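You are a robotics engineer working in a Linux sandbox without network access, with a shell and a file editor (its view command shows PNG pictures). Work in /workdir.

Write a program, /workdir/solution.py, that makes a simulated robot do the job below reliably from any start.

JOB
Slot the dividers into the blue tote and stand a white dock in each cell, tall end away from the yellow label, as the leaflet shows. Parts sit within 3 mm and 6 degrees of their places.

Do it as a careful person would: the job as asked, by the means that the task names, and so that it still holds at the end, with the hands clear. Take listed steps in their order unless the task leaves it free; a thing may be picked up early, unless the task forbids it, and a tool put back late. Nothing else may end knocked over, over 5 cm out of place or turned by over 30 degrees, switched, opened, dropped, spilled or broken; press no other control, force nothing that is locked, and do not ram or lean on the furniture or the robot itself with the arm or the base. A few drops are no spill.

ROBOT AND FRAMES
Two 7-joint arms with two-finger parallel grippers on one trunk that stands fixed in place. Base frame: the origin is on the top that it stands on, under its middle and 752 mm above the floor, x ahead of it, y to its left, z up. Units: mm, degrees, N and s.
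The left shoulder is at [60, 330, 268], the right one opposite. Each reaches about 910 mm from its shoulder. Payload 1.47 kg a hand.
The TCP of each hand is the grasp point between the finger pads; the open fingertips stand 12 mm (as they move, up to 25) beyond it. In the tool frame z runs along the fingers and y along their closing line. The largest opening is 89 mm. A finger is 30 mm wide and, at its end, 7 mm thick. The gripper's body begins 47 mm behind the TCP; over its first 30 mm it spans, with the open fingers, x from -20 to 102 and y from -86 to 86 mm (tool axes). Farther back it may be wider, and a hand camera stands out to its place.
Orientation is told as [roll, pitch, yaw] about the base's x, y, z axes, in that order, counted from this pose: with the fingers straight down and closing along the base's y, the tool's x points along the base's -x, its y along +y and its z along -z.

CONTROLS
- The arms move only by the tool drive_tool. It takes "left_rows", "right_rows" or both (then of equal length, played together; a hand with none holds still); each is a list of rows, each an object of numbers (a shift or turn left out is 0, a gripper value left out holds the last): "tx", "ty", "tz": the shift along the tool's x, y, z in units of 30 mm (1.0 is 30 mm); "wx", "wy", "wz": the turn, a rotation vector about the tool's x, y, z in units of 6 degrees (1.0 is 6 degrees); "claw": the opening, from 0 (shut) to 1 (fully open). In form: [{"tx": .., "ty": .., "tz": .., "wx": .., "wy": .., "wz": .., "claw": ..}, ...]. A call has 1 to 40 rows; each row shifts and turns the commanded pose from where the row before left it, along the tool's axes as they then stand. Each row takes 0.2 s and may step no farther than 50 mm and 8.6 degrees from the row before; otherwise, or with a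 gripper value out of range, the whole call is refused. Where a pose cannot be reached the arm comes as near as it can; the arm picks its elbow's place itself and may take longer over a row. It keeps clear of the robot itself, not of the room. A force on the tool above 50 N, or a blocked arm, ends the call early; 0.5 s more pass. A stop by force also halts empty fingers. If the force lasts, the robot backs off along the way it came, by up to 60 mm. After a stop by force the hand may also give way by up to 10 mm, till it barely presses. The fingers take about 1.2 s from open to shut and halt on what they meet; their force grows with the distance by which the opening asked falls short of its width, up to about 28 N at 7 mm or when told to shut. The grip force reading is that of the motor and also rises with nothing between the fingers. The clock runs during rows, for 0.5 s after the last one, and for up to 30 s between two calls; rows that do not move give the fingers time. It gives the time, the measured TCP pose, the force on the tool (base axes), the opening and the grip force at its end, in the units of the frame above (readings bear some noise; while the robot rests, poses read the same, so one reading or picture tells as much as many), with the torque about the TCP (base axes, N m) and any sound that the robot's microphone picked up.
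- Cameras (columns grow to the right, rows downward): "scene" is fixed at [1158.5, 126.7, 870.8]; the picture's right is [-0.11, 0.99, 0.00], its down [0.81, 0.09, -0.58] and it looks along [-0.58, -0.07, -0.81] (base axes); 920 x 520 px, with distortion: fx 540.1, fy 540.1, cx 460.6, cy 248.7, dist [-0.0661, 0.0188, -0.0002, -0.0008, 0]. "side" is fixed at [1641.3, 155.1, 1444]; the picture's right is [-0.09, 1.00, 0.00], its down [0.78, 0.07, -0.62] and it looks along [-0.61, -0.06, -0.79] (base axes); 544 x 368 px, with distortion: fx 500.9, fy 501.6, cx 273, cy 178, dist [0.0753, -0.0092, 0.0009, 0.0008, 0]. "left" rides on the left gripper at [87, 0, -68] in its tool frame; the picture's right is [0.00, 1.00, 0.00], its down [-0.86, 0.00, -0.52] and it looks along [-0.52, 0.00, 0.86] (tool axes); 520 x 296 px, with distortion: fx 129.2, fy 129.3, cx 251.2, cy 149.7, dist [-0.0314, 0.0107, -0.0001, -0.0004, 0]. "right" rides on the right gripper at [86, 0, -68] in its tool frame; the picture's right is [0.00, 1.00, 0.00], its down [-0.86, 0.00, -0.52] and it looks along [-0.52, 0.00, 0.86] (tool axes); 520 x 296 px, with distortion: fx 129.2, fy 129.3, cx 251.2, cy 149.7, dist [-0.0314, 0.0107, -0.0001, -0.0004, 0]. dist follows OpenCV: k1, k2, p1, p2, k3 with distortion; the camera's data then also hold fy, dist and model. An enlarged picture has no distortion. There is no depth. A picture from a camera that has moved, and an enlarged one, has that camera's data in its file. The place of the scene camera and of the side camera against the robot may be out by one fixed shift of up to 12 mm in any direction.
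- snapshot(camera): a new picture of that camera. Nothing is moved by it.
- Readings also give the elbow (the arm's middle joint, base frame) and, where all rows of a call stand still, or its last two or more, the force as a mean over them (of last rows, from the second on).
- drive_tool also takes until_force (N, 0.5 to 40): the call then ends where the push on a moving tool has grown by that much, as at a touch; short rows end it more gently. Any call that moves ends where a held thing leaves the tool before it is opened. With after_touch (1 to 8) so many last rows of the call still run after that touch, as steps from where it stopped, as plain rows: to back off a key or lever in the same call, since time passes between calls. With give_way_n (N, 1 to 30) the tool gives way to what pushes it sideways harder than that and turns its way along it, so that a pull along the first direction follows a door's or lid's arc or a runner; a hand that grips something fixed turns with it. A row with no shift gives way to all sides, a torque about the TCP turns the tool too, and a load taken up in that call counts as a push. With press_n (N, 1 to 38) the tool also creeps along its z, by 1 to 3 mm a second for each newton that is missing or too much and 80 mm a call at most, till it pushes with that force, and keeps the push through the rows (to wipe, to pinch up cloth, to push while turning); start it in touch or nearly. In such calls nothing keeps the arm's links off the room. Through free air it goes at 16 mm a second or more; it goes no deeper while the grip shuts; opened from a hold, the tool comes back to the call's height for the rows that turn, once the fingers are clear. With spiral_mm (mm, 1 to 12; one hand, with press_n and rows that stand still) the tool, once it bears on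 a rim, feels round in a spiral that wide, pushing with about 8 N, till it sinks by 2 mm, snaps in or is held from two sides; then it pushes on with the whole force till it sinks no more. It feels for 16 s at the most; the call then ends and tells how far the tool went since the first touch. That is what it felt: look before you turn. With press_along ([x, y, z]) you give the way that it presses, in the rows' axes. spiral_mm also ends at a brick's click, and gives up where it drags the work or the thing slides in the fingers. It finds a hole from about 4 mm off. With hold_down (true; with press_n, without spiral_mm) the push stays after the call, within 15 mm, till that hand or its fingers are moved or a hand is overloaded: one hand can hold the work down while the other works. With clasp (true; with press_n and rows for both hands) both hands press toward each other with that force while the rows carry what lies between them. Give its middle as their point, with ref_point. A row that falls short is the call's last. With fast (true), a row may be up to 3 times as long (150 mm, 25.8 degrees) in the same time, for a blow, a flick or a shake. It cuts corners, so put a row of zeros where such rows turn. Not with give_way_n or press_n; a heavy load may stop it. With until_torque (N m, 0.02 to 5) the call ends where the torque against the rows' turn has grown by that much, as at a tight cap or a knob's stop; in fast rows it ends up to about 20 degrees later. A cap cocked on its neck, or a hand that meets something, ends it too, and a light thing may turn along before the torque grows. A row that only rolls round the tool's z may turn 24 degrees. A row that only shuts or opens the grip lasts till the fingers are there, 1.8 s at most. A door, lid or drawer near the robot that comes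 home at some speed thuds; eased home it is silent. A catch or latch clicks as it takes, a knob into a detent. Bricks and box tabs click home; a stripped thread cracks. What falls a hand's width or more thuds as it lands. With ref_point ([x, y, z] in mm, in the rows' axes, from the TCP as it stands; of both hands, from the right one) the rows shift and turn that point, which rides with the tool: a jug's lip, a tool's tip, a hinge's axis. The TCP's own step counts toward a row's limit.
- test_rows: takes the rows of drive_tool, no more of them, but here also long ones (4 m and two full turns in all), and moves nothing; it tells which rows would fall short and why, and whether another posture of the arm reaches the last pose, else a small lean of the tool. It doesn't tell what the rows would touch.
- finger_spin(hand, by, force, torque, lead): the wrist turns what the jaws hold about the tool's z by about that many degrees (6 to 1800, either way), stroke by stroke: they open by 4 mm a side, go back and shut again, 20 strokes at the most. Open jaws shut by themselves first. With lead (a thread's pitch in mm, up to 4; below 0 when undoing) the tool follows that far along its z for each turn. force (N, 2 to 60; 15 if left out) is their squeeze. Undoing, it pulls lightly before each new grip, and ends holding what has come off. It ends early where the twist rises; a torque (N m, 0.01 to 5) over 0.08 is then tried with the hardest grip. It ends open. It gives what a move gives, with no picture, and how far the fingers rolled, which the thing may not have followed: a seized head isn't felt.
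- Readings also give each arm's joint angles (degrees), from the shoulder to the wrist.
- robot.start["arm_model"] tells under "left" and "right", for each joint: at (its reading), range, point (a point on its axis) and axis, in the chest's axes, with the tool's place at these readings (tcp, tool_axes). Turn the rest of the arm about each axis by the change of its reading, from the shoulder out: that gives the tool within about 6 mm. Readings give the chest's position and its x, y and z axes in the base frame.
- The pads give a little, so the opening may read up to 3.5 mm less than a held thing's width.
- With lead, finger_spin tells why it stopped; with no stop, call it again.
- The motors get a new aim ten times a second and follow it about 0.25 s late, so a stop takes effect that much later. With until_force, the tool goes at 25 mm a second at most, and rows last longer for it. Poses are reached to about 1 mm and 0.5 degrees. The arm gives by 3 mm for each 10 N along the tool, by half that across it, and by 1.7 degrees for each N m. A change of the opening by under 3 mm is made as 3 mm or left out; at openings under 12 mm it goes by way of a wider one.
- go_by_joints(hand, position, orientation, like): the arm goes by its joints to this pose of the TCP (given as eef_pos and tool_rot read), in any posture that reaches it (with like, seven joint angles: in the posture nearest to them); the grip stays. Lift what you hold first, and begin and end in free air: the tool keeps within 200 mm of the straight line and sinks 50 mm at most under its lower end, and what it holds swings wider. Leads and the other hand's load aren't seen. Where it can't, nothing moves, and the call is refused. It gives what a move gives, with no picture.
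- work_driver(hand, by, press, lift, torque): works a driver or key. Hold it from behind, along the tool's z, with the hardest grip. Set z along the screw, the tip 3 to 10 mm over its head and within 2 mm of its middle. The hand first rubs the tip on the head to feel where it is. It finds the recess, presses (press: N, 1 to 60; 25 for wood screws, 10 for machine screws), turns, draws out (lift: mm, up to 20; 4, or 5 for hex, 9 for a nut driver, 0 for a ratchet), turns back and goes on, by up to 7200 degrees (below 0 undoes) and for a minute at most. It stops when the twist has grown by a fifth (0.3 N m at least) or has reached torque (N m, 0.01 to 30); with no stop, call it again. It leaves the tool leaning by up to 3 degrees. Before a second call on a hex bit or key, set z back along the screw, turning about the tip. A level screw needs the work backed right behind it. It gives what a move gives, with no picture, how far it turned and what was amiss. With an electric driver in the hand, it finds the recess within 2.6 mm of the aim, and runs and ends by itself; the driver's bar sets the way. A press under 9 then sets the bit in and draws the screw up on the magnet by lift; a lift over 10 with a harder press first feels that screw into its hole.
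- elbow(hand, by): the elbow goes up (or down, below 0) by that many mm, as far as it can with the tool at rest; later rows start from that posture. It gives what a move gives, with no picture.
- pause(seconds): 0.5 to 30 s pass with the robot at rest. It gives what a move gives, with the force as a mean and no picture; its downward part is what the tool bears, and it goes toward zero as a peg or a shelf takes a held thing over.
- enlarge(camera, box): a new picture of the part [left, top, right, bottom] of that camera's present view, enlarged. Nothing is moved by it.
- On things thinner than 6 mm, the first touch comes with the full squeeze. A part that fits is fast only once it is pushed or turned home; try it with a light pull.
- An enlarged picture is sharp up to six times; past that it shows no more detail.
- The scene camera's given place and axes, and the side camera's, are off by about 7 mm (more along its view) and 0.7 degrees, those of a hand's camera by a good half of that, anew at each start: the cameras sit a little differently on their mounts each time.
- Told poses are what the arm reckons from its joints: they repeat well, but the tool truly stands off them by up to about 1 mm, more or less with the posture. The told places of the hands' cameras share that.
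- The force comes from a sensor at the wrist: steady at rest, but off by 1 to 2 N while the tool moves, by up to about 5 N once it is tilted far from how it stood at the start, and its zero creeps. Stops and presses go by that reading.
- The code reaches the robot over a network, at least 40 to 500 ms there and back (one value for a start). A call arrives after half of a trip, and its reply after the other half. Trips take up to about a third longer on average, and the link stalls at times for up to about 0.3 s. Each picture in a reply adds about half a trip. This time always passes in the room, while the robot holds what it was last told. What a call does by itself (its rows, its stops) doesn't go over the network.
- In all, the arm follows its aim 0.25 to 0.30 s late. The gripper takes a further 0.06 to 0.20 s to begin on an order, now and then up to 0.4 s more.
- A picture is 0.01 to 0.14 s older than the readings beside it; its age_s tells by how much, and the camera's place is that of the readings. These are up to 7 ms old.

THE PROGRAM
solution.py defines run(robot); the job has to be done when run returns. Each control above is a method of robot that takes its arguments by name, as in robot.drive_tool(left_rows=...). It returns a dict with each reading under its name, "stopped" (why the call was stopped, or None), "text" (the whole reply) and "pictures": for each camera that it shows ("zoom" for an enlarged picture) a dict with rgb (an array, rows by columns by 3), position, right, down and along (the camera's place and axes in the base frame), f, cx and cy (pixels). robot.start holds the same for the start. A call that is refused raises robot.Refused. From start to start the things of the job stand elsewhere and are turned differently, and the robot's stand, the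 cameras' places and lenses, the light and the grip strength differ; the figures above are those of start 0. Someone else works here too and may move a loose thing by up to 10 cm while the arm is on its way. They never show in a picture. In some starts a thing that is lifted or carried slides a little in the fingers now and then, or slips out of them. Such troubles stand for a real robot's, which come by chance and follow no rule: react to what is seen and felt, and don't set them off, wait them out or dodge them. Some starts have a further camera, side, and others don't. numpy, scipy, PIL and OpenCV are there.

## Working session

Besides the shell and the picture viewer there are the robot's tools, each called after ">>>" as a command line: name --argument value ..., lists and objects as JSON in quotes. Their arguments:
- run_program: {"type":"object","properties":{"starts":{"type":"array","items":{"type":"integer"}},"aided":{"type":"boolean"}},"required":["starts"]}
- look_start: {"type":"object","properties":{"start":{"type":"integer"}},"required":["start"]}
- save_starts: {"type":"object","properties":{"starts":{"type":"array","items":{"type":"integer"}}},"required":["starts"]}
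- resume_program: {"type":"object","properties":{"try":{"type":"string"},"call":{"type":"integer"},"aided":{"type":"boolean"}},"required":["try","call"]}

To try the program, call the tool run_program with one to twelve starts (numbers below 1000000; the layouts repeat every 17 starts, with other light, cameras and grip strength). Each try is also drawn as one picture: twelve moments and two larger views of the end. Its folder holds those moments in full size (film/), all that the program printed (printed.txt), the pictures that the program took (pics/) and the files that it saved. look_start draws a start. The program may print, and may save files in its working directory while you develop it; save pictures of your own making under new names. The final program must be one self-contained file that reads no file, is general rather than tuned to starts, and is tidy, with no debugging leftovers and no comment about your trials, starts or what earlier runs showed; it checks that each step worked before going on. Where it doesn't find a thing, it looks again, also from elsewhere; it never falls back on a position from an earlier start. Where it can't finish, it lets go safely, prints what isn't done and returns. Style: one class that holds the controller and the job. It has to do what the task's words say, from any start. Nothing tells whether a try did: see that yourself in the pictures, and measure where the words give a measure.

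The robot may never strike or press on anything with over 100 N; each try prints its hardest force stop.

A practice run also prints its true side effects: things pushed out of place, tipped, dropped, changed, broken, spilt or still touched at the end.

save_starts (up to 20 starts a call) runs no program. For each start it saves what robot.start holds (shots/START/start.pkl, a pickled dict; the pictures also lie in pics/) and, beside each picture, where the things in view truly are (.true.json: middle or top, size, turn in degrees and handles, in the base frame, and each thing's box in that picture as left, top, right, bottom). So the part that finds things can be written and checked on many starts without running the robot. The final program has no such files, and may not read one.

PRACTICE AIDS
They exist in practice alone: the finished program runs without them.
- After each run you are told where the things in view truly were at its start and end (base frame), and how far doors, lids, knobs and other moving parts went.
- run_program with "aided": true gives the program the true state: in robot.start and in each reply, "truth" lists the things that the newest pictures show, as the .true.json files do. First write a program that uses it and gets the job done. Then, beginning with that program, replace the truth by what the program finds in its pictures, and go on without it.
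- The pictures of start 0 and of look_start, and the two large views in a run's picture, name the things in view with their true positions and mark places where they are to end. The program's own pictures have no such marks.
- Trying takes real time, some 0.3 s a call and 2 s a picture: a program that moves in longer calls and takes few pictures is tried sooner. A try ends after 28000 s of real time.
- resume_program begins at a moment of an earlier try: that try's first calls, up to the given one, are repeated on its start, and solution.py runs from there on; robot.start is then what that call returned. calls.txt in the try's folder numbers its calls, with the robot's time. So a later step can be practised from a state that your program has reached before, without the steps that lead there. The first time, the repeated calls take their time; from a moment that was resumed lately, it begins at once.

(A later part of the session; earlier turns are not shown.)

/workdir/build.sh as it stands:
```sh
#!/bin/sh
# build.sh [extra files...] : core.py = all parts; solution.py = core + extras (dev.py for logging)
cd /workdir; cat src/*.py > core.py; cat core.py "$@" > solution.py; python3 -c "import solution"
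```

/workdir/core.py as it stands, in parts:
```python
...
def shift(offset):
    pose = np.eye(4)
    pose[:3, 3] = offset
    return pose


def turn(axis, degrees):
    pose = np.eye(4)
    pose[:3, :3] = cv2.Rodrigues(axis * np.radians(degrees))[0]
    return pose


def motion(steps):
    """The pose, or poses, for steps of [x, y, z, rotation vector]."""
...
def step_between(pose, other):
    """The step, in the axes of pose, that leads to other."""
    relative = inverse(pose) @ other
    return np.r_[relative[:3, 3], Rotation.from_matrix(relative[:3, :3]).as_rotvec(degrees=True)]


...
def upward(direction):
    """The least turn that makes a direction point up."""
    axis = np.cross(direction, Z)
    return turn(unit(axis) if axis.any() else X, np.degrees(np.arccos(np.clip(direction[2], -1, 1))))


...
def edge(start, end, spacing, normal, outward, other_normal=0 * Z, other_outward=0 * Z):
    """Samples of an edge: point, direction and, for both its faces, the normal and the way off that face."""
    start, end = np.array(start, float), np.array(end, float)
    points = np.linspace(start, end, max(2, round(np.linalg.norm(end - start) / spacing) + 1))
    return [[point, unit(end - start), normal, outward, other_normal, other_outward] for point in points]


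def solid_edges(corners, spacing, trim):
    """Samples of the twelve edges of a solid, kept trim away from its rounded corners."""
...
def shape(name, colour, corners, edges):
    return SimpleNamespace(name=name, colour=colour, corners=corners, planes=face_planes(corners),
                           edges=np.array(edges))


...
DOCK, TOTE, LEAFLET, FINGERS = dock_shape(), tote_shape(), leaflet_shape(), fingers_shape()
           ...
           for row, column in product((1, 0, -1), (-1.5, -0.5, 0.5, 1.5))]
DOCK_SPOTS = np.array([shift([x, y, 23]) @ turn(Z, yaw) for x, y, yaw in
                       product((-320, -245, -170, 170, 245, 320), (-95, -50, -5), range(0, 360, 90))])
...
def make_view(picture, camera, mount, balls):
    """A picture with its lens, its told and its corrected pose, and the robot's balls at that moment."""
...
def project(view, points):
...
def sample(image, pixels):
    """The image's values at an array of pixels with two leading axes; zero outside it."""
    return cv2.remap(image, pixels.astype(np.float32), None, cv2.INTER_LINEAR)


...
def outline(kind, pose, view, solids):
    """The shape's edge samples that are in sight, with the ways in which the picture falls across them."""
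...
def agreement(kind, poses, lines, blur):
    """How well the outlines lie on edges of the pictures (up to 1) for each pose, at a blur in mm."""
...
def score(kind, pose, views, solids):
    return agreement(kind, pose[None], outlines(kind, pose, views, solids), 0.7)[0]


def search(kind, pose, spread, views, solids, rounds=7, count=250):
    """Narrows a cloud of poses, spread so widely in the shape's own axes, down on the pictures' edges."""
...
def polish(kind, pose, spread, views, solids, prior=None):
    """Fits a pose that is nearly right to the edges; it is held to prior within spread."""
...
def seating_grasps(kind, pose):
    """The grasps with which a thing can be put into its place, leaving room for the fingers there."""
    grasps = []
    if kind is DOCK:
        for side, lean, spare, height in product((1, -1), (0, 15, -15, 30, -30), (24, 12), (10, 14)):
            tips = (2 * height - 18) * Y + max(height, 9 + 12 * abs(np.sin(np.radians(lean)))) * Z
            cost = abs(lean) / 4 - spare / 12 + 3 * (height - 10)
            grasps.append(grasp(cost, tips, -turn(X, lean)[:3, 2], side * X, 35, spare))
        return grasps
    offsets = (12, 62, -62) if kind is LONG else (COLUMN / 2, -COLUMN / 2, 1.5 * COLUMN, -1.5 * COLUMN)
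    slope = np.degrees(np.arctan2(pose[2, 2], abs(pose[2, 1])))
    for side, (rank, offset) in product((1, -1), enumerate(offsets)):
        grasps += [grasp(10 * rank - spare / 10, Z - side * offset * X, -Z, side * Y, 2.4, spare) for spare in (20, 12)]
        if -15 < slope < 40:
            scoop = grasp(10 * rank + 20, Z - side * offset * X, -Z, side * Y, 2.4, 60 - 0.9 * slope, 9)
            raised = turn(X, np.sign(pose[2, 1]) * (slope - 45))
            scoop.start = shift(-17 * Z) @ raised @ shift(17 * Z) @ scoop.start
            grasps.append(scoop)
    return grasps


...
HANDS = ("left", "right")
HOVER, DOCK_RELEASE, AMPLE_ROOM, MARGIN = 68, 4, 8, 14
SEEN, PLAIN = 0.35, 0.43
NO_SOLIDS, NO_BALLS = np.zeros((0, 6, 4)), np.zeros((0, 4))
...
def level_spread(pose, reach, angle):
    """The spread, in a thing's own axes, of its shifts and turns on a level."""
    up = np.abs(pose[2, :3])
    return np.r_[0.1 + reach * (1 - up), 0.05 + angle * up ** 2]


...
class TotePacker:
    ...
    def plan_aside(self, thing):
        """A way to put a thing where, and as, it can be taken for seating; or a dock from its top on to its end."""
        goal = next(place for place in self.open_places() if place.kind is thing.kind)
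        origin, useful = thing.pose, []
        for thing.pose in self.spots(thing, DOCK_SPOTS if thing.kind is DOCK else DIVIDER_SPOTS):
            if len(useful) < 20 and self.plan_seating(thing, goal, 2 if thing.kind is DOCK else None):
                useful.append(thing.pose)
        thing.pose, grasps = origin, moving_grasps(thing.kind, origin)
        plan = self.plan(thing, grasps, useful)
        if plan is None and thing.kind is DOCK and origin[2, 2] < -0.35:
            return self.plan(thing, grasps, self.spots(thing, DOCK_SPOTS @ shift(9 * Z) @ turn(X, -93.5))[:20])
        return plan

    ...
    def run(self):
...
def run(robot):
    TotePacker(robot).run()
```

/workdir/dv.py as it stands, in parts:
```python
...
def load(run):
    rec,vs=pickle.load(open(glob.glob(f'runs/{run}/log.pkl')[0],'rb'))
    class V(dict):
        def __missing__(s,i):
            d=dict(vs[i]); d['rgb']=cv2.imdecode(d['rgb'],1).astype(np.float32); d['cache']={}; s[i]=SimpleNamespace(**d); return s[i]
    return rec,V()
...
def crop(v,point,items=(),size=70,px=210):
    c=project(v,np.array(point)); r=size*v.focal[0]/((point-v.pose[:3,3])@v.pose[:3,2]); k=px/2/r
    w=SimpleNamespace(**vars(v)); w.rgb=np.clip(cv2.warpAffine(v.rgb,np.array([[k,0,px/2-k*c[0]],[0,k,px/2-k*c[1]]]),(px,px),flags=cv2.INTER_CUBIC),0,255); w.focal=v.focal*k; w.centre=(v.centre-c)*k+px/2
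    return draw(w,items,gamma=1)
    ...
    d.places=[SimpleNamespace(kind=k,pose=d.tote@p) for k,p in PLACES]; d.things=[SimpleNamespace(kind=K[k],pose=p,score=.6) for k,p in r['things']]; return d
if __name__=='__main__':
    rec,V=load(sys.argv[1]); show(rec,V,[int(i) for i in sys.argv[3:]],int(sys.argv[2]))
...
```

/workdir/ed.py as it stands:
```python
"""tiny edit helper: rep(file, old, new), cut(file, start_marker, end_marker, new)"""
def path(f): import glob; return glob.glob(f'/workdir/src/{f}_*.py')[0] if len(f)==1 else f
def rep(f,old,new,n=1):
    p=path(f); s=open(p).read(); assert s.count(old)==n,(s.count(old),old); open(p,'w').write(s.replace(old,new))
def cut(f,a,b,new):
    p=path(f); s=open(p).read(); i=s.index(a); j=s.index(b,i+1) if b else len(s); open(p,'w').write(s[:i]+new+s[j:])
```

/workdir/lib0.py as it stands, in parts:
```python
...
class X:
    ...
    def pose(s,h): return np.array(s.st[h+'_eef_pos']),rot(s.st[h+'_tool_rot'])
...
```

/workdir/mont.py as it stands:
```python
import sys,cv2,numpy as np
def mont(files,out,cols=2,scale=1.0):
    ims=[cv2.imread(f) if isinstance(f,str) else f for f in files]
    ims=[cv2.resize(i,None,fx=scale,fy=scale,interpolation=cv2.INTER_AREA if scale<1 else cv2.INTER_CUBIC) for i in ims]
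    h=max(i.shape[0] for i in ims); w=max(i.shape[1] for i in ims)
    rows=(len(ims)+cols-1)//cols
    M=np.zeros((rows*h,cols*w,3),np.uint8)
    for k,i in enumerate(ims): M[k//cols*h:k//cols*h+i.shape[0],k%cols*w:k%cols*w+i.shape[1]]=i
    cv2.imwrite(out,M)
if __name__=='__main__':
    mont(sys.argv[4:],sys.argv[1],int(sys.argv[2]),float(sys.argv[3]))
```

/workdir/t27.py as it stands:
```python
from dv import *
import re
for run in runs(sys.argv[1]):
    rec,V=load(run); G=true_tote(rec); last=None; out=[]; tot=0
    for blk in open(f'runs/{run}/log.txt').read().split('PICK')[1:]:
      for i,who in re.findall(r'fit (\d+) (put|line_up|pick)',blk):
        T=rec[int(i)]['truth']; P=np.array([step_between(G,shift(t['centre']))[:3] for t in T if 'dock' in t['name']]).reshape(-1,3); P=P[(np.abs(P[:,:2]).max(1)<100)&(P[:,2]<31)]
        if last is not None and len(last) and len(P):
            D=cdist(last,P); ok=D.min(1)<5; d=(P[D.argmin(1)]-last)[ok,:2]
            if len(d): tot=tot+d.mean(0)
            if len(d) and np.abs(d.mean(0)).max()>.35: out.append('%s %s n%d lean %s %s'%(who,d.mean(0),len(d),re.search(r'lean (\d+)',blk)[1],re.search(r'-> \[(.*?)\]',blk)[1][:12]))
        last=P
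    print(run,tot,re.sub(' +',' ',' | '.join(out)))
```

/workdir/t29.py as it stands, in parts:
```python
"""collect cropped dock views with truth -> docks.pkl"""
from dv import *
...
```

```bash
cd /workdir && cat > t30.py <<'EOF'
from dv import *
from multiprocessing import Pool
D=pickle.load(open('docks.pkl','rb'))
P0=dict(bx=22,by=33,bz=-23,tx0=16,ty0=-28.3,tz0=14.6,tx1=16,ty1=30.2,tz1=23,cx=20.3,cy=31.5,ix=1,iy=1,px0=-6.2,px1=9.4,py0=3,py1=23.2,pz0=18,pz1=21.6)
def model(p):
    p=SimpleNamespace(**p)
    corners = np.array([[side * x, y, z] for side in (-1, 1) for x, y, z in ((p.bx, -p.by, p.bz), (p.tx0,p.ty0,p.tz0), (p.bx, p.by, p.bz), (p.tx1,p.ty1,p.tz1))])
    edges = [sample for sample in solid_edges(corners, 4, 5) if abs(sample[1][2]) < 0.5]
    for x, y, z in corners[1::2]:
        side, end = np.sign(x) * X, np.sign(y) * Y
        edges += edge(p.cx * side + p.cy * end - 18 * Z, [x, y, z - 3] - p.ix*side - p.iy*end, 8, side + 0.15 * Z, end, end + 0.1 * Z, side)
    edges += edge((p.px0, p.py0+3, p.pz0+.5), (p.px0, p.py1-3, p.pz1-.5), 2.5, Z, X) + edge((p.px1, p.py0+3, p.pz0+.5), (p.px1, p.py1-3, p.pz1-.5), 2.5, Z, -X)
    edges += edge((p.px0+2.5, p.py0, p.pz0), (p.px1-2.5, p.py0, p.pz0), 2.5, Z, Y) + edge((p.px0+2.5, p.py1, p.pz1), (p.px1-2.5, p.py1, p.pz1), 2.5, Z, -Y)
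    return shape("dock", "white", corners, edges)
def views(o):
    r=[SimpleNamespace(**vars(v)) for v in o['views']]
    for v in r: v.rgb=v.rgb.astype(np.float32); v.cache={}
    return r
def groups(k):
    e=k.edges; g=np.r_[0,np.cumsum(np.abs(np.diff(e[:,1:],axis=0)).max((1,2))>1e-6)]; return g
def flat(k,o,vs):
    sp=[1.5,1.5,1,.01,.01,1]; return polish(k,search(k,o['true']@shift(-.5*Z),sp,vs,o['solids'],5),sp,vs,o['solids'],o['true']@shift(-.5*Z))
OFF=np.arange(-4,4.1,.5)
def heat(a):
    i,p=a; o=D[i]; k=model(p); vs=views(o); pose=flat(k,o,vs); g=groups(k); out=np.zeros((g.max()+1,len(OFF)**2+1))
    for j in range(g.max()+1):
        kk=SimpleNamespace(**vars(k)); kk.edges=k.edges[g==j]; ax=[n for n in range(3) if n!=np.abs(kk.edges[0,1]).argmax()]
        st=np.zeros((len(OFF)**2,6)); st[:,ax]=list(product(OFF,OFF)); L=[l for l in (outline(kk,pose,v,o['solids']) for v in vs) if len(l.points)]
        n=sum(len(l.points) for l in L)
        if n: out[j,:-1]=agreement(kk,pose@motion(st),L,.7)*(n+10); out[j,-1]=n
    return out,step_between(o['true'],pose)
if __name__=='__main__':
    p=dict(P0); p.update(eval(sys.argv[1]) if len(sys.argv)>1 else {}); k=model(p); g=groups(k); ids=list(range(0,len(D),2))
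    with Pool(2) as pool: R=pool.map(heat,[(i,p) for i in ids],20)
    who=np.array([D[i]['who'] for i in ids]); E=np.array([r[1] for r in R]); Hs=np.array([r[0] for r in R]); np.set_printoptions(precision=2)
    for w in set(who): print(w,E[who==w].mean(0),E[who==w].std(0))
    ims=[]
    for sel in (who!='line_up',who=='line_up'):
      H=Hs[sel].sum(0)
      for j in range(len(H)):
        h=(H[j,:-1]/max(H[j,-1],1)).reshape(len(OFF),-1); a,b=np.unravel_index(h.argmax(),h.shape); e=k.edges[g==j]; ax=''.join('xyz'[n] for n in range(3) if n!=np.abs(e[0,1]).argmax())
        im=cv2.applyColorMap(cv2.resize(np.clip((h.T[::-1]+.2)*255,0,255).astype(np.uint8),(153,153),interpolation=cv2.INTER_CUBIC),cv2.COLORMAP_TURBO); cv2.drawMarker(im,(76,76),(0,0,0),0,10)
        cv2.putText(im,'%s %s'%(ax,e[:,0].mean(0).round().astype(int)),(2,12),0,.45,(255,255,255),1); cv2.putText(im,'%.2f>%.2f %g,%g'%(h[8,8],h.max(),OFF[a],OFF[b]),(2,148),0,.42,(255,255,255),1); ims.append(im)
    mont(ims,'v/a.png',8,1)
EOF
rm -f v/a.png; time OMP_NUM_THREADS=1 python3 t30.py
```

```text
pick [ 0.43 -0.59 -0.41 -0.   -0.   -0.01] [0.66 0.62 0.34 0.   0.   0.29]
put [ 1.03 -0.75  0.14 -0.   -0.   -0.23] [0.81 0.74 0.55 0.   0.   0.36]
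line_up [ 0.55 -0.1   0.33  0.    0.   -0.22] [0.81 0.77 0.59 0.   0.   0.36]
survey [ 0.17 -0.49  0.21 -0.    0.   -0.24] [0.78 0.79 0.76 0.   0.   0.29]
real	0m11.994s
user	0m22.248s
sys	0m0.471s
```

View /workdir/v/a.png

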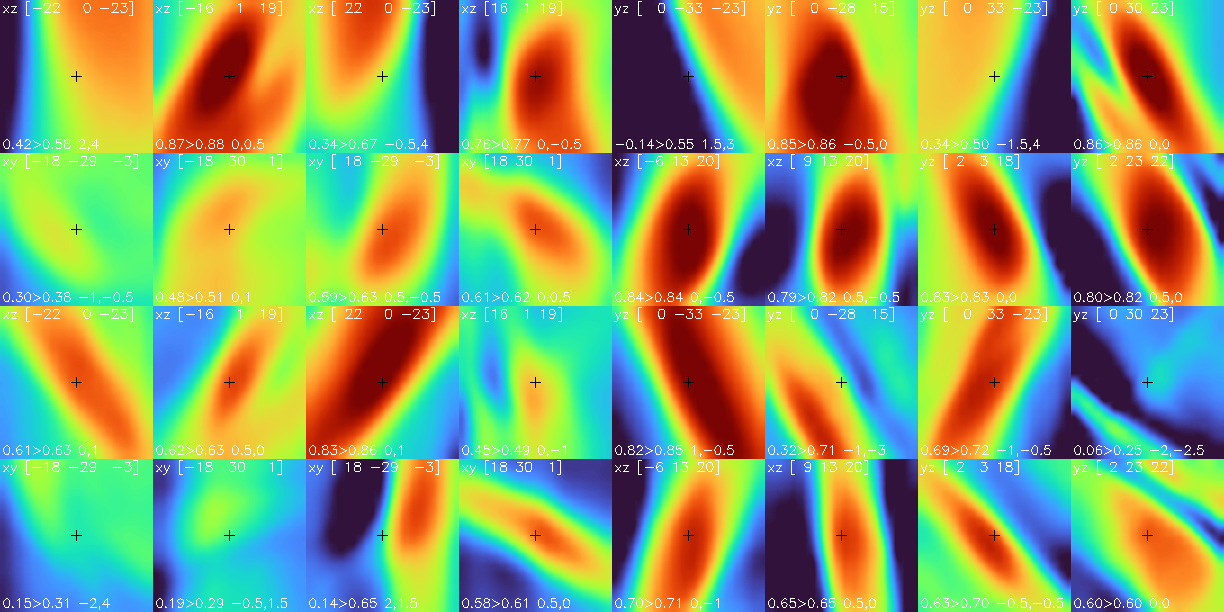

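```bash
cd /workdir && cat > t31.py <<'EOF'
from t30 import *
def fit(k,pose,sp,vs,S,z=None):
    p=polish(k,search(k,pose,sp,vs,S),sp,vs,S,pose); s=score(k,p,vs,S)
    if z is not None:
        q=upward(p[:3,2])@p; q[:3,3]=[*p[:2,3],z]; p=polish(k,q,level_spread(q,2,2),vs,S)
    return p,s
def job(a):
    i,p=a; o=D[i]; k=model(p); vs=views(o); w=o['who']; sp={'pick':level_spread(o['pose'],3,2),'put':[2,2,3,1,1,2],'line_up':[1,3,3,p.get('rot',2),.7,.7]}[w]
    q,s=fit(k,o['pose'],sp,vs,o['solids'],None if w=='line_up' else o['out'][2,3]); alt=fit(k,o['pose']@turn(Z,180),sp,vs,o['solids'])[1] if w=='pick' else 0
    return np.r_[step_between(o['true'],q),s,s-alt]
def ev(ch,pool):
    p=dict(P0); p.update(ch); ids=[i for i in range(len(D)) if D[i]['who']=='line_up' or (D[i]['who']!='survey' and i%2==0)]
    E=np.array(pool.map(job,[(i,p) for i in ids],20)); who=np.array([D[i]['who'] for i in ids]); run=np.array([D[i]['run'] for i in ids]); np.set_printoptions(precision=2); print(ch)
    for w in ('pick','line_up','put'):
        e=E[who==w]; r=run[who==w]; c=np.vstack([e[r==x]-e[r==x].mean(0) for x in set(r)]); cols=[0,1,2,3,4,5] if w=='line_up' else [0,1,5]
        print('  ',w,e.mean(0)[cols],'sd',e.std(0)[cols[:4]],'within',c.std(0)[:2],'score %.3f'%e[:,6].mean(),*(['margin',np.sort(e[:,7])[:3]] if w=='pick' else []))
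if __name__=='__main__':
    with Pool(2) as pool:
        for a in sys.argv[1:]: ev(eval('dict(%s)'%a),pool)
EOF
time OMP_NUM_THREADS=1 python3 t31.py "" "ty0=-29.5,tz0=13.3" "ty0=-29.5,tz0=13.3,px0=-5.9,px1=10,bx=21.8,by=32.3,bz=-22.5" "ty0=-30,tz0=13.3,ty1=29.6,py0=2.4,py1=23,pz0=17.6,px0=-5.9,px1=10,bx=21.8,by=32.3,bz=-22.5"  "ty0=-30,tz0=13.3,ty1=29.6,py0=2.4,py1=23,pz0=17.6,px0=-5.9,px1=10,bx=21.8,by=32.3,bz=-22.5,cx=20.8,ix=.3,rot=1.3"
```

```text
{}
   pick [ 0.41 -0.8  -0.12] sd [0.72 0.79 0.76] within [0.64 0.71] score 0.655 margin [-0.1  -0.08 -0.05]
   line_up [ 0.53 -0.16  0.65  1.35  0.36 -0.26] sd [0.76 0.78 0.77 1.23] within [0.55 0.48] score 0.569
   put [ 1.   -0.71 -0.5 ] sd [0.84 0.79 0.79] within [0.55 0.41] score 0.771
{'ty0': -29.5, 'tz0': 13.3}
   pick [ 0.4  -0.46 -0.13] sd [0.7  1.02 0.74] within [0.62 0.92] score 0.678 margin [-0.03  0.07  0.1 ]
   line_up [ 0.47 -0.08  0.83  0.62  0.33 -0.28] sd [0.75 0.73 0.76 0.96] within [0.52 0.48] score 0.589
   put [ 0.91 -0.68 -0.71] sd [0.84 0.77 0.8 ] within [0.55 0.39] score 0.773
{'ty0': -29.5, 'tz0': 13.3, 'px0': -5.9, 'px1': 10, 'bx': 21.8, 'by': 32.3, 'bz': -22.5}
   pick [ 0.32 -0.53  0.05] sd [0.74 0.8  0.7 ] within [0.67 0.72] score 0.692 margin [-0.03  0.07  0.08]
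   line_up [ 0.44 -0.36  0.33  0.04  0.15 -0.2 ] sd [0.75 0.73 0.81 0.62] within [0.53 0.47] score 0.591
   put [ 0.82 -0.67 -0.51] sd [0.85 0.78 0.79] within [0.55 0.39] score 0.780
{'ty0': -30, 'tz0': 13.3, 'ty1': 29.6, 'py0': 2.4, 'py1': 23, 'pz0': 17.6, 'px0': -5.9, 'px1': 10, 'bx': 21.8, 'by': 32.3, 'bz': -22.5}
   pick [ 0.32 -0.19  0.06] sd [0.75 0.81 0.72] within [0.67 0.72] score 0.696 margin [-0.01  0.06  0.1 ]
   line_up [ 0.47 -0.16  0.38 -0.43  0.15 -0.13] sd [0.74 0.74 0.85 0.63] within [0.54 0.48] score 0.590
   put [ 0.81 -0.16 -0.51] sd [0.85 0.79 0.82] within [0.55 0.4 ] score 0.783
{'ty0': -30, 'tz0': 13.3, 'ty1': 29.6, 'py0': 2.4, 'py1': 23, 'pz0': 17.6, 'px0': -5.9, 'px1': 10, 'bx': 21.8, 'by': 32.3, 'bz': -22.5, 'cx': 20.8, 'ix': 0.3, 'rot': 1.3}
   pick [ 0.31 -0.19  0.03] sd [0.74 0.79 0.67] within [0.67 0.71] score 0.692 margin [-0.09 -0.09  0.04]
   line_up [ 0.46 -0.18  0.39 -0.3   0.15 -0.12] sd [0.75 0.74 0.8  0.43] within [0.55 0.47] score 0.597
   put [ 0.8  -0.17 -0.42] sd [0.85 0.8  0.76] within [0.54 0.41] score 0.780
real	0m51.226s
user	1m37.429s
sys	0m1.340s
```

```bash
cd /workdir && python3 - <<'EOF'
from ed import *
cut('a','    corners = np.array([[side * x, y, z] for side in (-1, 1) for x, y, z in','    return shape("dock"','''    corners = np.array([[side * x, y, z] for side in (-1, 1) for x, y, z in
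                        ((22, -33, -23.5), (16, -29.8, 13.3), (22, 33, -23.5), (16, 29.7, 23))])
    rounded = np.clip(corners, (-21.8, -32.4, -22.5), (21.8, 32.4, 23))
    edges = [sample for sample in solid_edges(rounded, 4, 5) if abs(sample[1][2]) < 0.5]
    for x, y, z in corners[1::2]:
        side, end = np.sign(x) * X, np.sign(y) * Y
        edges += edge(20.3 * side + 31.5 * end - 18 * Z, [x, y, z - 3] - side - end, 8,
                      side + 0.15 * Z, end, end + 0.1 * Z, side)
    edges += edge((-5.9, 5.5, 18.3), (-5.9, 20, 21), 2.5, Z, X) + edge((10, 5.5, 18.3), (10, 20, 21), 2.5, Z, -X)
    edges += edge((-3.5, 2.5, 17.8), (7.5, 2.5, 17.8), 2.5, Z, Y) + edge((-3.5, 23, 21.6), (7.5, 23, 21.6), 2.5, Z, -Y)
''')
rep('a','shift([x, y, 23]) @ turn(Z, yaw)','shift([x, y, 23.5]) @ turn(Z, yaw)')
rep('f','shift(9 * Z) @ turn(X, -93.5)','shift(8 * Z) @ turn(X, -94)')
EOF
./build.sh dev.py; cat > t32.py <<'EOF'
from t31 import *
def j2(i):
    o=D[i]; vs=views(o); sp=level_spread(o['pose'],3,2); P=shift(.5*Z)@o['pose']; return fit(DOCK,P,sp,vs,o['solids']),fit(DOCK,P@turn(Z,180),sp,vs,o['solids'])
if __name__=='__main__':
    ids=[i for i in range(len(D)) if D[i]['who']=='pick']
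    with Pool(2) as pool: R=pool.map(j2,ids,20)
    m=np.array([a[1]-b[1] for a,b in R]); o=np.argsort(m); np.set_printoptions(precision=2); print(m[o[:12]],np.median(m),np.sort([a[1] for a,b in R])[:8]); ims=[]
    for k in o[:5]:
        d=D[ids[k]]; v=views(d)[0]; print(d['run'],d['i'],R[k][0][1],step_between(d['true'],R[k][0][0])); ims+=[crop(v,d['true'][:3,3],[(DOCK,R[k][0][0],d['solids'],(0,0,255)),(DOCK,R[k][1][0],d['solids'],(0,200,0))],55,300)]
    mont(ims,'v/a.png',5,1)
EOF
rm -f v/a.png; OMP_NUM_THREADS=1 python3 t32.py
```

```text
[-0.12 -0.07 -0.06 -0.02  0.04  0.04  0.05  0.06  0.06  0.07  0.08  0.09] 0.24055855891471462 [0.4  0.41 0.45 0.45 0.46 0.46 0.47 0.49]
018_start18 241 0.3995228577896625 [-0.42 -0.26  1.29 -0.11  1.26 -0.12]
018_start22 184 0.46148695877880885 [ 0.25 -0.05  0.41 -0.   -0.   -0.49]
018_start14 113 0.41497777490738935 [-0.61 -0.68 -0.52 -0.    0.   -0.66]
018_start16 134 0.44728036146066213 [-0.77  0.29  1.59 -0.17  0.58 -1.03]
018_start17 134 0.5367871658654765 [ 0.61 -0.97 -0.5  -0.   -0.01  0.58]
```

View /workdir/v/a.png

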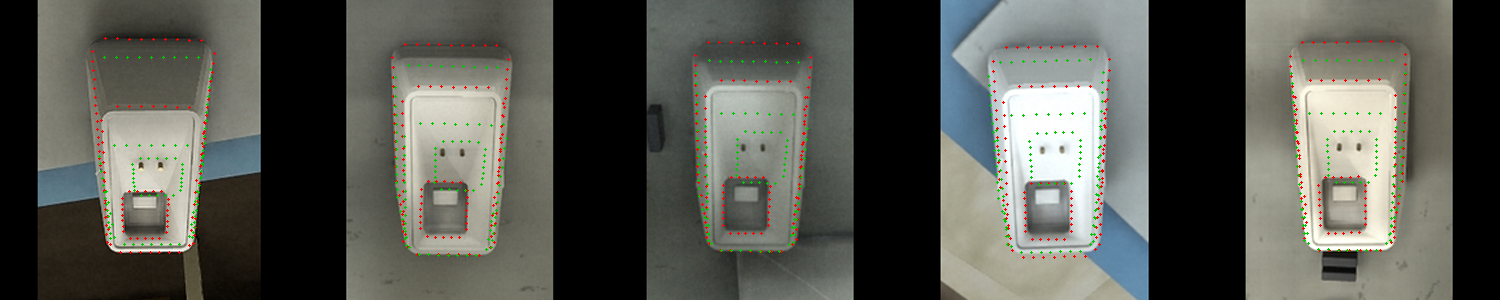

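```bash
cd /workdir && sed -i 's/, 2\.5, Z, /, p.ps, Z, /g; s/^P0=dict(.*/P0=dict(bx=21.8,by=32.4,bz=-22.5,tx0=16,ty0=-29.8,tz0=13.3,tx1=16,ty1=29.7,tz1=23,cx=20.3,cy=31.5,ix=1,iy=1,px0=-5.9,px1=10,py0=2.5,py1=23,pz0=17.8,pz1=21.6,ps=2.5)/' t30.py && sed -i "s/D\[i\]\['who'\]=='line_up' or (D\[i\]\['who'\]!='survey' and i%2==0)/D[i]['who'] in('line_up','pick') or (D[i]['who']!='survey' and i%2==0)/; s/np.sort(e\[:,7\])\[:3\]/np.sort(e[:,7])[:4],np.sort(e[:,6])[:2]/" t31.py && OMP_NUM_THREADS=1 python3 t31.py "" "ps=1.3" "ps=1.3,tx0=15.5,tx1=15.5" "ps=1.3,tx0=15.5,tx1=15.5,ty0=-29.2,tz0=13.8,ty1=29.3" "ps=1.3,tx0=15.5,tx1=15.5,ty0=-29.2,tz0=13.3,ty1=29.3,px0=-5.6,px1=10.1"
```

```text
{}
   pick [ 0.34 -0.2   0.1 ] sd [0.79 0.76 0.69] within [0.71 0.7 ] score 0.697 margin [-0.05 -0.02 -0.01  0.05] [0.4  0.46]
   line_up [ 0.46 -0.18  0.39 -0.22  0.15 -0.16] sd [0.74 0.72 0.83 0.66] within [0.54 0.47] score 0.590
   put [ 0.82 -0.28 -0.52] sd [0.85 0.79 0.82] within [0.55 0.4 ] score 0.782
{'ps': 1.3}
   pick [ 0.24 -0.22  0.24] sd [0.75 0.76 0.78] within [0.67 0.71] score 0.714 margin [-0.02  0.04  0.11  0.11] [0.47 0.51]
   line_up [ 0.47 -0.2   0.41 -0.15  0.16 -0.18] sd [0.75 0.73 0.79 0.57] within [0.54 0.46] score 0.599
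   put [ 0.78 -0.29 -0.5 ] sd [0.84 0.79 0.84] within [0.55 0.4 ] score 0.791
{'ps': 1.3, 'tx0': 15.5, 'tx1': 15.5}
   pick [ 0.12 -0.22  0.26] sd [0.72 0.76 0.92] within [0.62 0.7 ] score 0.685 margin [0.09 0.13 0.14 0.14] [0.5  0.53]
   line_up [ 0.47 -0.28  0.61 -0.04  0.08 -0.19] sd [0.75 0.72 0.77 0.51] within [0.52 0.47] score 0.596
   put [ 0.72 -0.27 -0.71] sd [0.81 0.79 1.01] within [0.53 0.4 ] score 0.765
{'ps': 1.3, 'tx0': 15.5, 'tx1': 15.5, 'ty0': -29.2, 'tz0': 13.8, 'ty1': 29.3}
   pick [ 0.12 -0.14  0.25] sd [0.72 0.8  0.97] within [0.62 0.74] score 0.685 margin [0.1  0.14 0.15 0.15] [0.5  0.53]
   line_up [ 0.47 -0.29  0.58  0.14  0.1  -0.2 ] sd [0.75 0.75 0.76 0.84] within [0.54 0.49] score 0.588
   put [ 0.72 -0.12 -0.7 ] sd [0.81 0.84 1.  ] within [0.53 0.47] score 0.763
{'ps': 1.3, 'tx0': 15.5, 'tx1': 15.5, 'ty0': -29.2, 'tz0': 13.3, 'ty1': 29.3, 'px0': -5.6, 'px1': 10.1}
   pick [-0.02 -0.17  0.51] sd [0.72 0.8  0.97] within [0.63 0.74] score 0.670 margin [0.07 0.1  0.1  0.12] [0.5 0.5]
   line_up [ 0.4  -0.32  0.62  0.09  0.   -0.14] sd [0.75 0.73 0.78 0.78] within [0.54 0.48] score 0.588
   put [ 0.56 -0.16 -0.39] sd [0.82 0.84 1.09] within [0.54 0.46] score 0.758
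```

```bash
cd /workdir && python3 - <<'EOF'
from ed import *
rep('a','(16, -29.8, 13.3), (22, 33, -23.5), (16, 29.7, 23)','(15.7, -29.8, 13.3), (22, 33, -23.5), (15.7, 29.7, 23)')
rep('a',', 2.5, Z, ',', 1.3, Z, ',4)
rep('d','(24, 12), (10, 14)):','(24, 12), (10.5, 14)):')
rep('d','tips = (2 * height - 18) * Y + max(height, 9 + 12 * abs(np.sin(np.radians(lean)))) * Z','tips = (2 * height - 19) * Y + (height + 15 * abs(np.sin(np.radians(lean)))) * Z')
rep('d','3 * (height - 10)','3 * (height - 10.5)')
rep('e','68, 4, 8, 14','68, 5, 8, 14')
EOF
./build.sh dev.py; grep -v anchor runs/017_start18/log.txt | sed -n '/PICK/,$p' | sed 's/  */ /g' | cut -c1-170 | head -60
```

```text
PICK 43 long divider left cost -2.0 0.0 0.1 [-240.2 139.6 17. 0. 0. 0. ] -> [51.4 -0. 21. 90. ] lean 0 w 2.4 t 68.5 real 84
 fit 85 pick long divider 0.72 alt 0.72 moved [ 0.1 0.3 0. -0. -0. 0. ] ERR [ 0.1 -0.2 0.6] yaw 0.3 tilt 0/0
 opening 2.3
 DROP 52
 forget long divider [-240.1 139.9 17. -0. -0. 0. ]
Setback: a long divider slipped out.
SURVEY 54 [-122.3 73.7 123. ] False real 102
 LOST 107 [('long ', [-193.0, 84.0, 37.0, 3.0], 90)]
SURVEY 62 [-122.3 73.7 123. ] True real 116
 LOST 145 [('long ', [-193.0, 84.0, 37.0, 3.0], 90)]
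 adopt long divider 0.84 [-193.3 83.8 38.1 89.8 0.9 3.5] ERR [-0.5 -0.4 0.7] yaw 0.0 tilt 90/90
 other long divider 0.52 [-162.5 85.3 39. -88.9 -2.9 1.5]
 other long divider 0.50 [-159. 85.5 39.1 90.6 1.4 3.1]
 other long divider 0.41 [-191.2 99.1 22. -2.4 -1.7 2.7]
 other long divider 0.39 [-194.5 101.2 19.5 6.7 -3.9 -179.6]
PICK 76 long divider left cost -6.5 1.6 0.0 [-193.3 83.8 38.1 89.8 0.9 3.5] -> [ 0. 0. 40.6 0. ] lean 2 w 34 t 128.7 real 146
 fit 146 pick long divider 0.78 alt 0.78 moved [ 0.1 -0. 0.3 0. 0.1 0. ] ERR [-0.4 -0.6 0.7] yaw 0.2 tilt 90/90
 stop 84 drive_tool stopped in row 3 (left hand): the force on the tool changed [-4.3 1.4 6.7]
 opening 33.8
 fit 147 line_up long divider 0.82 moved [-0.3 -1.2 -0.8 -0.5 0.1 -0.1] ERR [-0.5 0.8 0.2] yaw 0.1 tilt 89/90
 fit 148 line_up long divider 0.82 moved [ 0. 0.1 0.5 -0.4 0. -0. ] ERR [ 0. -0.4 0.4] yaw 0.1 tilt 90/90
 lower True [ 0. -0.3 -0.3] opening 33.4 [ 0. -0.1 1.7]
 fit 149 put long divider 0.88 alt 0.88 moved [-0.1 -0.2 -0. -1. -0.2 -0. ] ERR [-0.1 0.3 -0. ] yaw -0.0 tilt 89/90
PICK 103 long divider left cost 30.0 9.7 0.0 [-0.1 0. 40.4 89. -0.2 -0.2] -> [ 51.4 -0. 21. -90. ] lean 45 w 2.4 t 174.0 real 189
 fit 150 pick long divider 0.83 alt 0.83 moved [-0.7 -0. 0.1 -0. 0.1 -0. ] ERR [-0.8 0.2 -0. ] yaw 0.1 tilt 89/90
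 forget long divider [-0.8 -0.1 40.4 89. -0.1 -0.2]
Setback: a long divider could not be gripped.
SURVEY 115 [-62.8 -61. 118.6] False real 205
 LOST 171 [('long ', [1.0, 10.0, 40.0, -5.0], 90)]
 adopt long divider 0.44 [ 4.4 27. 21. 0. 0. 174.6] ERR [ 3.8 16.6 -19.4] yaw -0.2 tilt 0/90
PICK 123 long divider left cost -2.0 0.0 0.1 [ 4.4 27. 21. 0. 0. 174.6] -> [ 51.4 -0. 21. -90. ] lean 0 w 2.4 t 211.9 real 214
 fit 172 pick long divider 0.16 alt 0.16 moved [ 2.3 1.9 -0. -0. 0. -0.2] ERR [ 1.4 14.9 -19.4] yaw -0.4 tilt 0/90
 forget long divider [ 4.4 27. 21. 0. 0. 174.6]
Setback: a long divider is not where it was.
SURVEY 126 [ 16.2 26. 114. ] False real 218
 LOST 191 [('long ', [1.0, 10.0, 40.0, -5.0], 90)]
SURVEY 134 [ 16.2 26. 114. ] True real 632
 LOST 226 [('long ', [1.0, 10.0, 40.0, -5.0], 90)]
 adopt long divider 0.73 [ -0.1 9.7 36.3 -5.1 -101.8 143. ] ERR [-0.7 -0.7 -4.1] yaw -0.3 tilt 71/90
 other long divider 0.56 [ 73.2 3.3 40.1 -5.4 -120.8 127.7]
 other long divider 0.48 [ 57.1 4.8 40.5 6.1 128.3 120.7]
PICK 148 long divider left cost 20.0 12.3 0.9 [ -0.1 9.7 36.3 -5.1 -101.8 143. ] -> [ 51.4 -0. 21. -90. ] lean 45 w 2.4 t 251.8 real 658
 fit 227 pick long divider 0.48 alt 0.48 moved [ 0.6 -0. 0.3 -0. 0.1 -0. ] ERR [-1.3 -0.9 -3.9] yaw -0.4 tilt 71/90
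 forget long divider [ -0.7 9.4 36.5 -5.2 -101.8 142.9]
Setback: a long divider could not be gripped.
SURVEY 160 [-18.7 -51. 108.4] False real 688
 LOST 247 [('long ', [1.0, 20.0, 40.0, -5.0], 90)]
 adopt long divider 0.46 [ 1.5 36.4 21. 0. -0. 174.8] ERR [ 0.4 16.9 -19.4] yaw 0.1 tilt 0/90
PICK 168 long divider left cost -2.0 0.0 0.1 [ 1.5 36.4 21. 0. -0. 174.8] -> [ 51.4 -0. 21. -90. ] lean 0 w 2.4 t 305.2 real 699
 fit 248 pick long divider 0.11 alt 0.11 moved [-0.8 2. -0. 0. 0. 0. ] ERR [ 1. 14.8 -19.4] yaw 0.1 tilt 0/90
 forget long divider [ 1.5 36.4 21. 0. -0. 174.8]
Setback: a long divider is not where it was.
Traceback (most recent call last):
 File "solution.py", line 1330, in run
 try: d.run()
 ~~~~~^^
 File "solution.py", line 1234, in run
 self.pack()
 ~~~~~~~~~^^
 File "solution.py", line 1214, in pack
```

```bash
cd /workdir && sed -n 100,118p runs/017_start18/calls.txt | cut -c1-260; cat runs/017_start18/printed.txt | head; ls runs/017_start18/film | tr '\n' ' '; ls runs/017_start18/pics | tr '\n' ' ' | sed 's/[0-9a-z_]*.json //g'
```

```text
100 174.2 s enlarge
101 174.5 s enlarge
102 174.8 s enlarge
103 175.2 s enlarge
104 178.4 s go_by_joints
105 181.0 s go_by_joints
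106 182.1 s go_by_joints
107 184.0 s drive_tool
108 184.2 s enlarge
109 185.9 s drive_tool
110 187.2 s drive_tool
111 190.8 s drive_tool
112 195.1 s drive_tool
113 196.4 s drive_tool
114 198.8 s drive_tool
115 202.3 s drive_tool
116 204.3 s go_by_joints
117 206.0 s drive_tool
118 206.2 s enlarge
00_0s.png 01_13s.png 02_32s.png 03_47s.png 04_75s.png 05_92s.png 06_115s.png 07_155s.png 08_184s.png 09_218s.png 10_268s.png 11_314s.png 000_left.png 000_right.png 000_scene.png 000_side.png 003_scene.png 010_zoom.png 011_zoom.png 015_zoom.png 016_zoom.png 020_zoom.png 021_zoom.png 025_zoom.png 026_zoom.png 027_zoom.png 028_scene.png 029_right.png 030_left.png 031_side.png 035_zoom.png 039_zoom.png 040_zoom.png 041_zoom.png 046_zoom.png 050_zoom.png 051_zoom.png 052_zoom.png 056_zoom.png 071_zoom.png 075_zoom.png 076_zoom.png 077_zoom.png 081_zoom.png 084_zoom.png 088_zoom.png 091_zoom.png 092_zoom.png 093_zoom.png 097_zoom.png 106_zoom.png 107_zoom.png 109_zoom.png 110_zoom.png 112_zoom.png 113_zoom.png 114_zoom.png 115_zoom.png 121_zoom.png 122_zoom.png 123_zoom.png 124_zoom.png 130_zoom.png 142_zoom.png 145_zoom.png 146_zoom.png 147_zoom.png 151_zoom.png 154_zoom.png 158_zoom.png 159_zoom.png 160_zoom.png 163_zoom.png 166_zoom.png 170_zoom.png 173_zoom.png 174_zoom.png 175_zoom.png 181_zoom.png 193_zoom.png 196_zoom.png 197_zoom.png 198_zoom.png 201_zoom.png 
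```

```bash
cd /workdir && cat > x3.py <<'EOF'

def run(robot):
    ims = []
    def shot():
        r = robot.enlarge(camera='left', box=[170, 110, 340, 207]); a = r['pictures']['zoom']['rgb']; p = np.array(r['left_eef_pos'])
        v = make_view(robot.snapshot(camera='scene')['pictures']['scene'], 'scene', np.zeros(6), NO_BALLS); c = project(v, p).astype(int)
        b = robot.enlarge(camera='scene', box=[int(c[0]) - 77, int(c[1]) - 43, int(c[0]) + 77, int(c[1]) + 43])['pictures']['zoom']['rgb']
        ims.append(np.vstack([a[:, 60:460], b[110:406, 260:660]]))
        print(p, r['left_opening'], r['left_wrist_force'], [(t['centre'], t['tilt'], t['yaw']) for t in r['truth'] if 'long' in t['name'] and t['tilt'] > 5])
    shot()
    for o in (50, 38, 25, 12):
        robot.drive_tool(left_rows=[dict(tz=-2.25 / 90, claw=(o + 4 * k) / 88.9) for k in (2, 1, 0)], until_force=15); shot()
    cv2.imwrite('x.png', np.hstack(ims)[:, :, ::-1])
EOF
./build.sh x3.py
```

```text
(no output)
```

>>> resume_program --try "017_start18" --call 111 --aided true

```text
start 18: the program crashed; ended at 191 s after 1 calls; force stops 0; side effects: none; picture: runs/019_start18/film.png
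truly, at the start (base frame, mm): long divider middle [313.0, 102.0, 24.0], turned 44.0 degrees; long divider middle [287.0, 129.0, 24.0], turned 44.0 degrees; long divider middle [260.0, 156.0, 24.0], turned 44.0 degrees; cross divider middle [657.0, 437.0, 24.0], turned 44.0 degrees; cross divider middle [631.0, 464.0, 24.0], turned 44.0 degrees; white charging dock middle [474.0, 41.0, 31.0], turned 49.0 degrees; white charging dock middle [417.0, -15.0, 31.0], turned 44.0 degrees; white charging dock middle [386.0, -89.0, 31.0], turned 91.0 degrees; white charging dock middle [413.0, 104.0, 31.0], turned 48.0 degrees; white charging dock middle [358.0, 51.0, 31.0], turned 46.0 degrees; white charging dock middle [303.0, -3.0, 31.0], turned 42.0 degrees; white charging dock middle [748.0, 231.0, 29.0], turned -149.0 degrees; white charging dock middle [768.0, 327.0, 31.0], turned 47.0 degrees; white charging dock middle [814.0, 416.0, 31.0], turned -58.0 degrees; white charging dock middle [676.0, 298.0, 31.0], turned 129.0 degrees; white charging dock middle [707.0, 390.0, 31.0], turned 42.0 degrees
truly, at the end (base frame, mm): long divider middle [314.0, 101.0, 24.0], turned 44.0 degrees; long divider middle [286.0, 129.0, 24.0], turned 44.0 degrees; long divider middle [530.0, 223.0, 48.0], turned 44.0 degrees; cross divider middle [657.0, 437.0, 24.0], turned 44.0 degrees; cross divider middle [631.0, 464.0, 24.0], turned 44.0 degrees; white charging dock middle [474.0, 41.0, 31.0], turned 49.0 degrees; white charging dock middle [417.0, -15.0, 31.0], turned 44.0 degrees; white charging dock middle [386.0, -89.0, 31.0], turned 91.0 degrees; white charging dock middle [413.0, 104.0, 31.0], turned 48.0 degrees; white charging dock middle [358.0, 51.0, 31.0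], turned 46.0 degrees; white charging dock middle [303.0, -3.0, 31.0], turned 42.0 degrees; white charging dock middle [748.0, 231.0, 29.0], turned -149.0 degrees; white charging dock middle [768.0, 327.0, 31.0], turned 47.0 degrees; white charging dock middle [814.0, 416.0, 31.0], turned -58.0 degrees; white charging dock middle [676.0, 298.0, 31.0], turned 129.0 degrees; white charging dock middle [707.0, 390.0, 31.0], turned 42.0 degrees
Traceback (most recent call last):
  File "solution.py", line 1259, in run
    shot()
    ~~~~^^
  File "solution.py", line 1254, in shot
    r = robot.enlarge(camera='left', box=[170, 110, 340, 207]); a = r['pictures']['zoom']['rgb']; p = np.array(r['left_eef_pos'])
                                                                                                               ~^^^^^^^^^^^^^^^^
KeyError: 'left_eef_pos'
```

```bash
cd /workdir && sed -i "s/r = robot.enlarge(camera='left', box=\[170, 110, 340, 207\]);/r = robot.pause(seconds=.5); r.update(robot.enlarge(camera='left', box=[170, 110, 340, 207]));/" x3.py && ./build.sh x3.py
```

```text
(no output)
```

>>> resume_program --try "017_start18" --call 111 --aided true

```text
start 18: the program ran to its end; ended at 208 s after 24 calls; force stops 0; side effects: none; picture: runs/020_start18/film.png
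truly, at the start (base frame, mm): long divider middle [313.0, 102.0, 24.0], turned 44.0 degrees; long divider middle [287.0, 129.0, 24.0], turned 44.0 degrees; long divider middle [260.0, 156.0, 24.0], turned 44.0 degrees; cross divider middle [657.0, 437.0, 24.0], turned 44.0 degrees; cross divider middle [631.0, 464.0, 24.0], turned 44.0 degrees; white charging dock middle [474.0, 41.0, 31.0], turned 49.0 degrees; white charging dock middle [417.0, -15.0, 31.0], turned 44.0 degrees; white charging dock middle [386.0, -89.0, 31.0], turned 91.0 degrees; white charging dock middle [413.0, 104.0, 31.0], turned 48.0 degrees; white charging dock middle [358.0, 51.0, 31.0], turned 46.0 degrees; white charging dock middle [303.0, -3.0, 31.0], turned 42.0 degrees; white charging dock middle [748.0, 231.0, 29.0], turned -149.0 degrees; white charging dock middle [768.0, 327.0, 31.0], turned 47.0 degrees; white charging dock middle [814.0, 416.0, 31.0], turned -58.0 degrees; white charging dock middle [676.0, 298.0, 31.0], turned 129.0 degrees; white charging dock middle [707.0, 390.0, 31.0], turned 42.0 degrees
truly, at the end (base frame, mm): long divider middle [314.0, 101.0, 24.0], turned 44.0 degrees; long divider middle [286.0, 129.0, 24.0], turned 44.0 degrees; long divider middle [523.0, 230.0, 48.0], turned 39.0 degrees; cross divider middle [657.0, 437.0, 24.0], turned 44.0 degrees; cross divider middle [631.0, 464.0, 24.0], turned 44.0 degrees; white charging dock middle [474.0, 41.0, 31.0], turned 49.0 degrees; white charging dock middle [417.0, -15.0, 31.0], turned 44.0 degrees; white charging dock middle [386.0, -89.0, 31.0], turned 91.0 degrees; white charging dock middle [413.0, 104.0, 31.0], turned 48.0 degrees; white charging dock middle [358.0, 51.0, 31.0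], turned 46.0 degrees; white charging dock middle [303.0, -3.0, 31.0], turned 42.0 degrees; white charging dock middle [748.0, 231.0, 29.0], turned -149.0 degrees; white charging dock middle [768.0, 327.0, 31.0], turned 47.0 degrees; white charging dock middle [814.0, 416.0, 31.0], turned -58.0 degrees; white charging dock middle [676.0, 298.0, 31.0], turned 129.0 degrees; white charging dock middle [707.0, 390.0, 31.0], turned 42.0 degrees
[489.4 174.9  71.2] 61.9 [0.5, -0.7, -0.2] [([530.0, 223.0, 48.0], 90, 44.0)]
[489.8 174.   72.4] 50.2 [0.3, -0.6, -0.2] [([530.0, 223.0, 48.0], 90, 44.0)]
[490.9 172.2  74.6] 37.6 [0.4, -0.6, -0.1] [([526.0, 227.0, 48.0], 90, 41.0)]
[492.5 171.3  76.5] 24.3 [0.2, -0.7, -0.2] [([523.0, 230.0, 48.0], 90, 39.0)]
[494.  169.6  77.7] 12.2 [0.3, -0.5, -0.1] [([523.0, 230.0, 48.0], 90, 39.0)]
```

View /workdir/runs/020_start18/x.png

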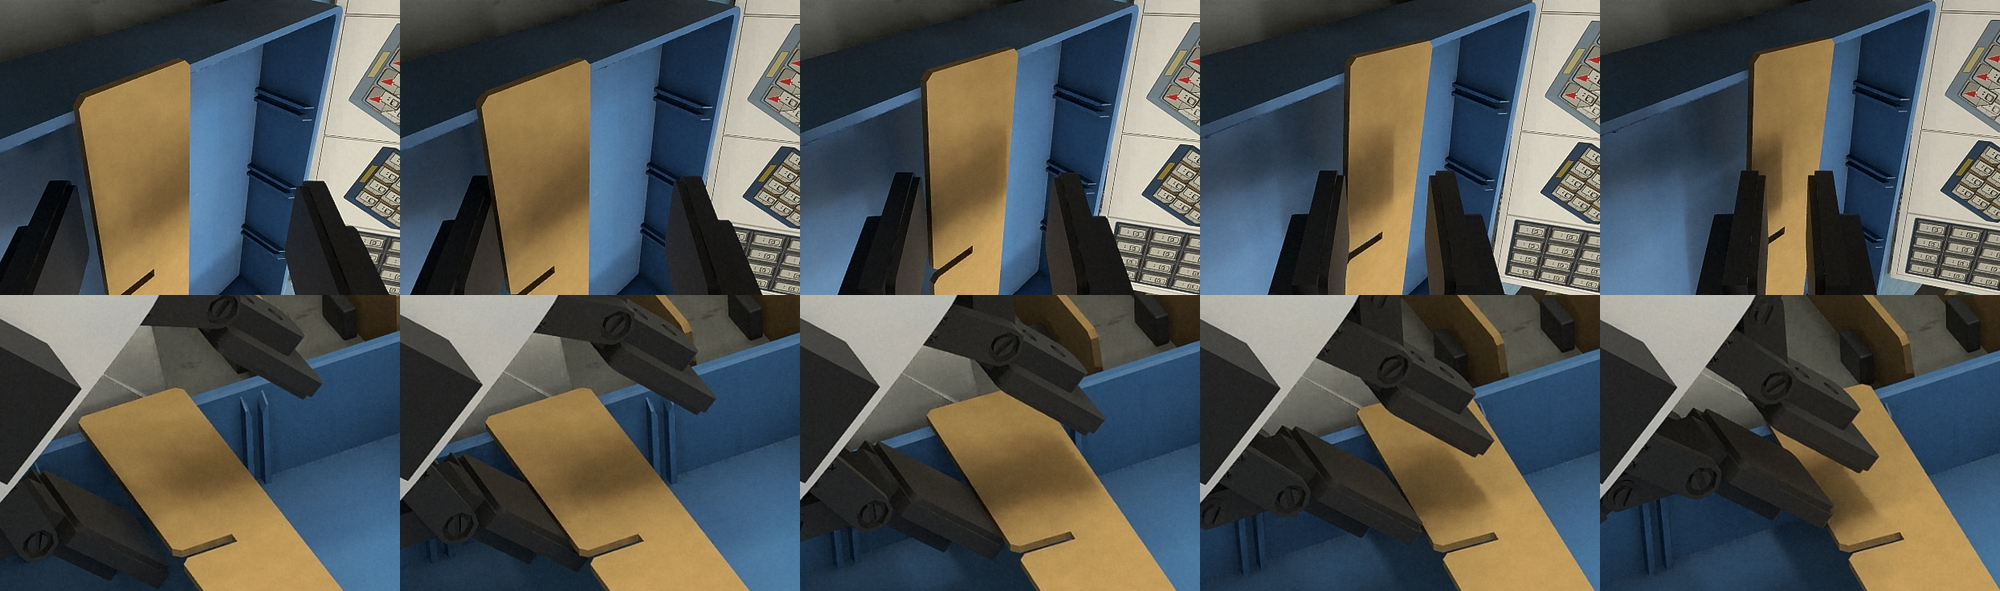

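```bash
cd /workdir && python3 - <<'EOF'
from ed import *
cut('x3.py','    shot()\n    for o','    cv2.imwrite','''    def go(n, ty, tz, a, b):
        r = robot.drive_tool(left_rows=[dict(ty=ty / 30 / n, tz=tz / 30 / n, claw=(a + (b - a) * (k + 1) / n) / 88.9) for k in range(n)], until_force=15); print(r['stopped'])
    go(4, -12, 0, 62, 40); go(5, 0, 14, 40, 40); shot()
    go(4, 0, -1, 40, 22); shot()
    go(6, 0, -6, 22, 12); shot()
    go(10, 0, -16, 12, 12); shot()
    robot.drive_tool(left_rows=[dict(claw=0), {}]); shot()
''')
rep('x3.py',"np.hstack(ims)[:, :, ::-1]","cv2.resize(np.hstack(ims)[:, :, ::-1], None, fx=.65, fy=.65, interpolation=cv2.INTER_AREA)")
EOF
./build.sh x3.py
```

```text
(no output)
```

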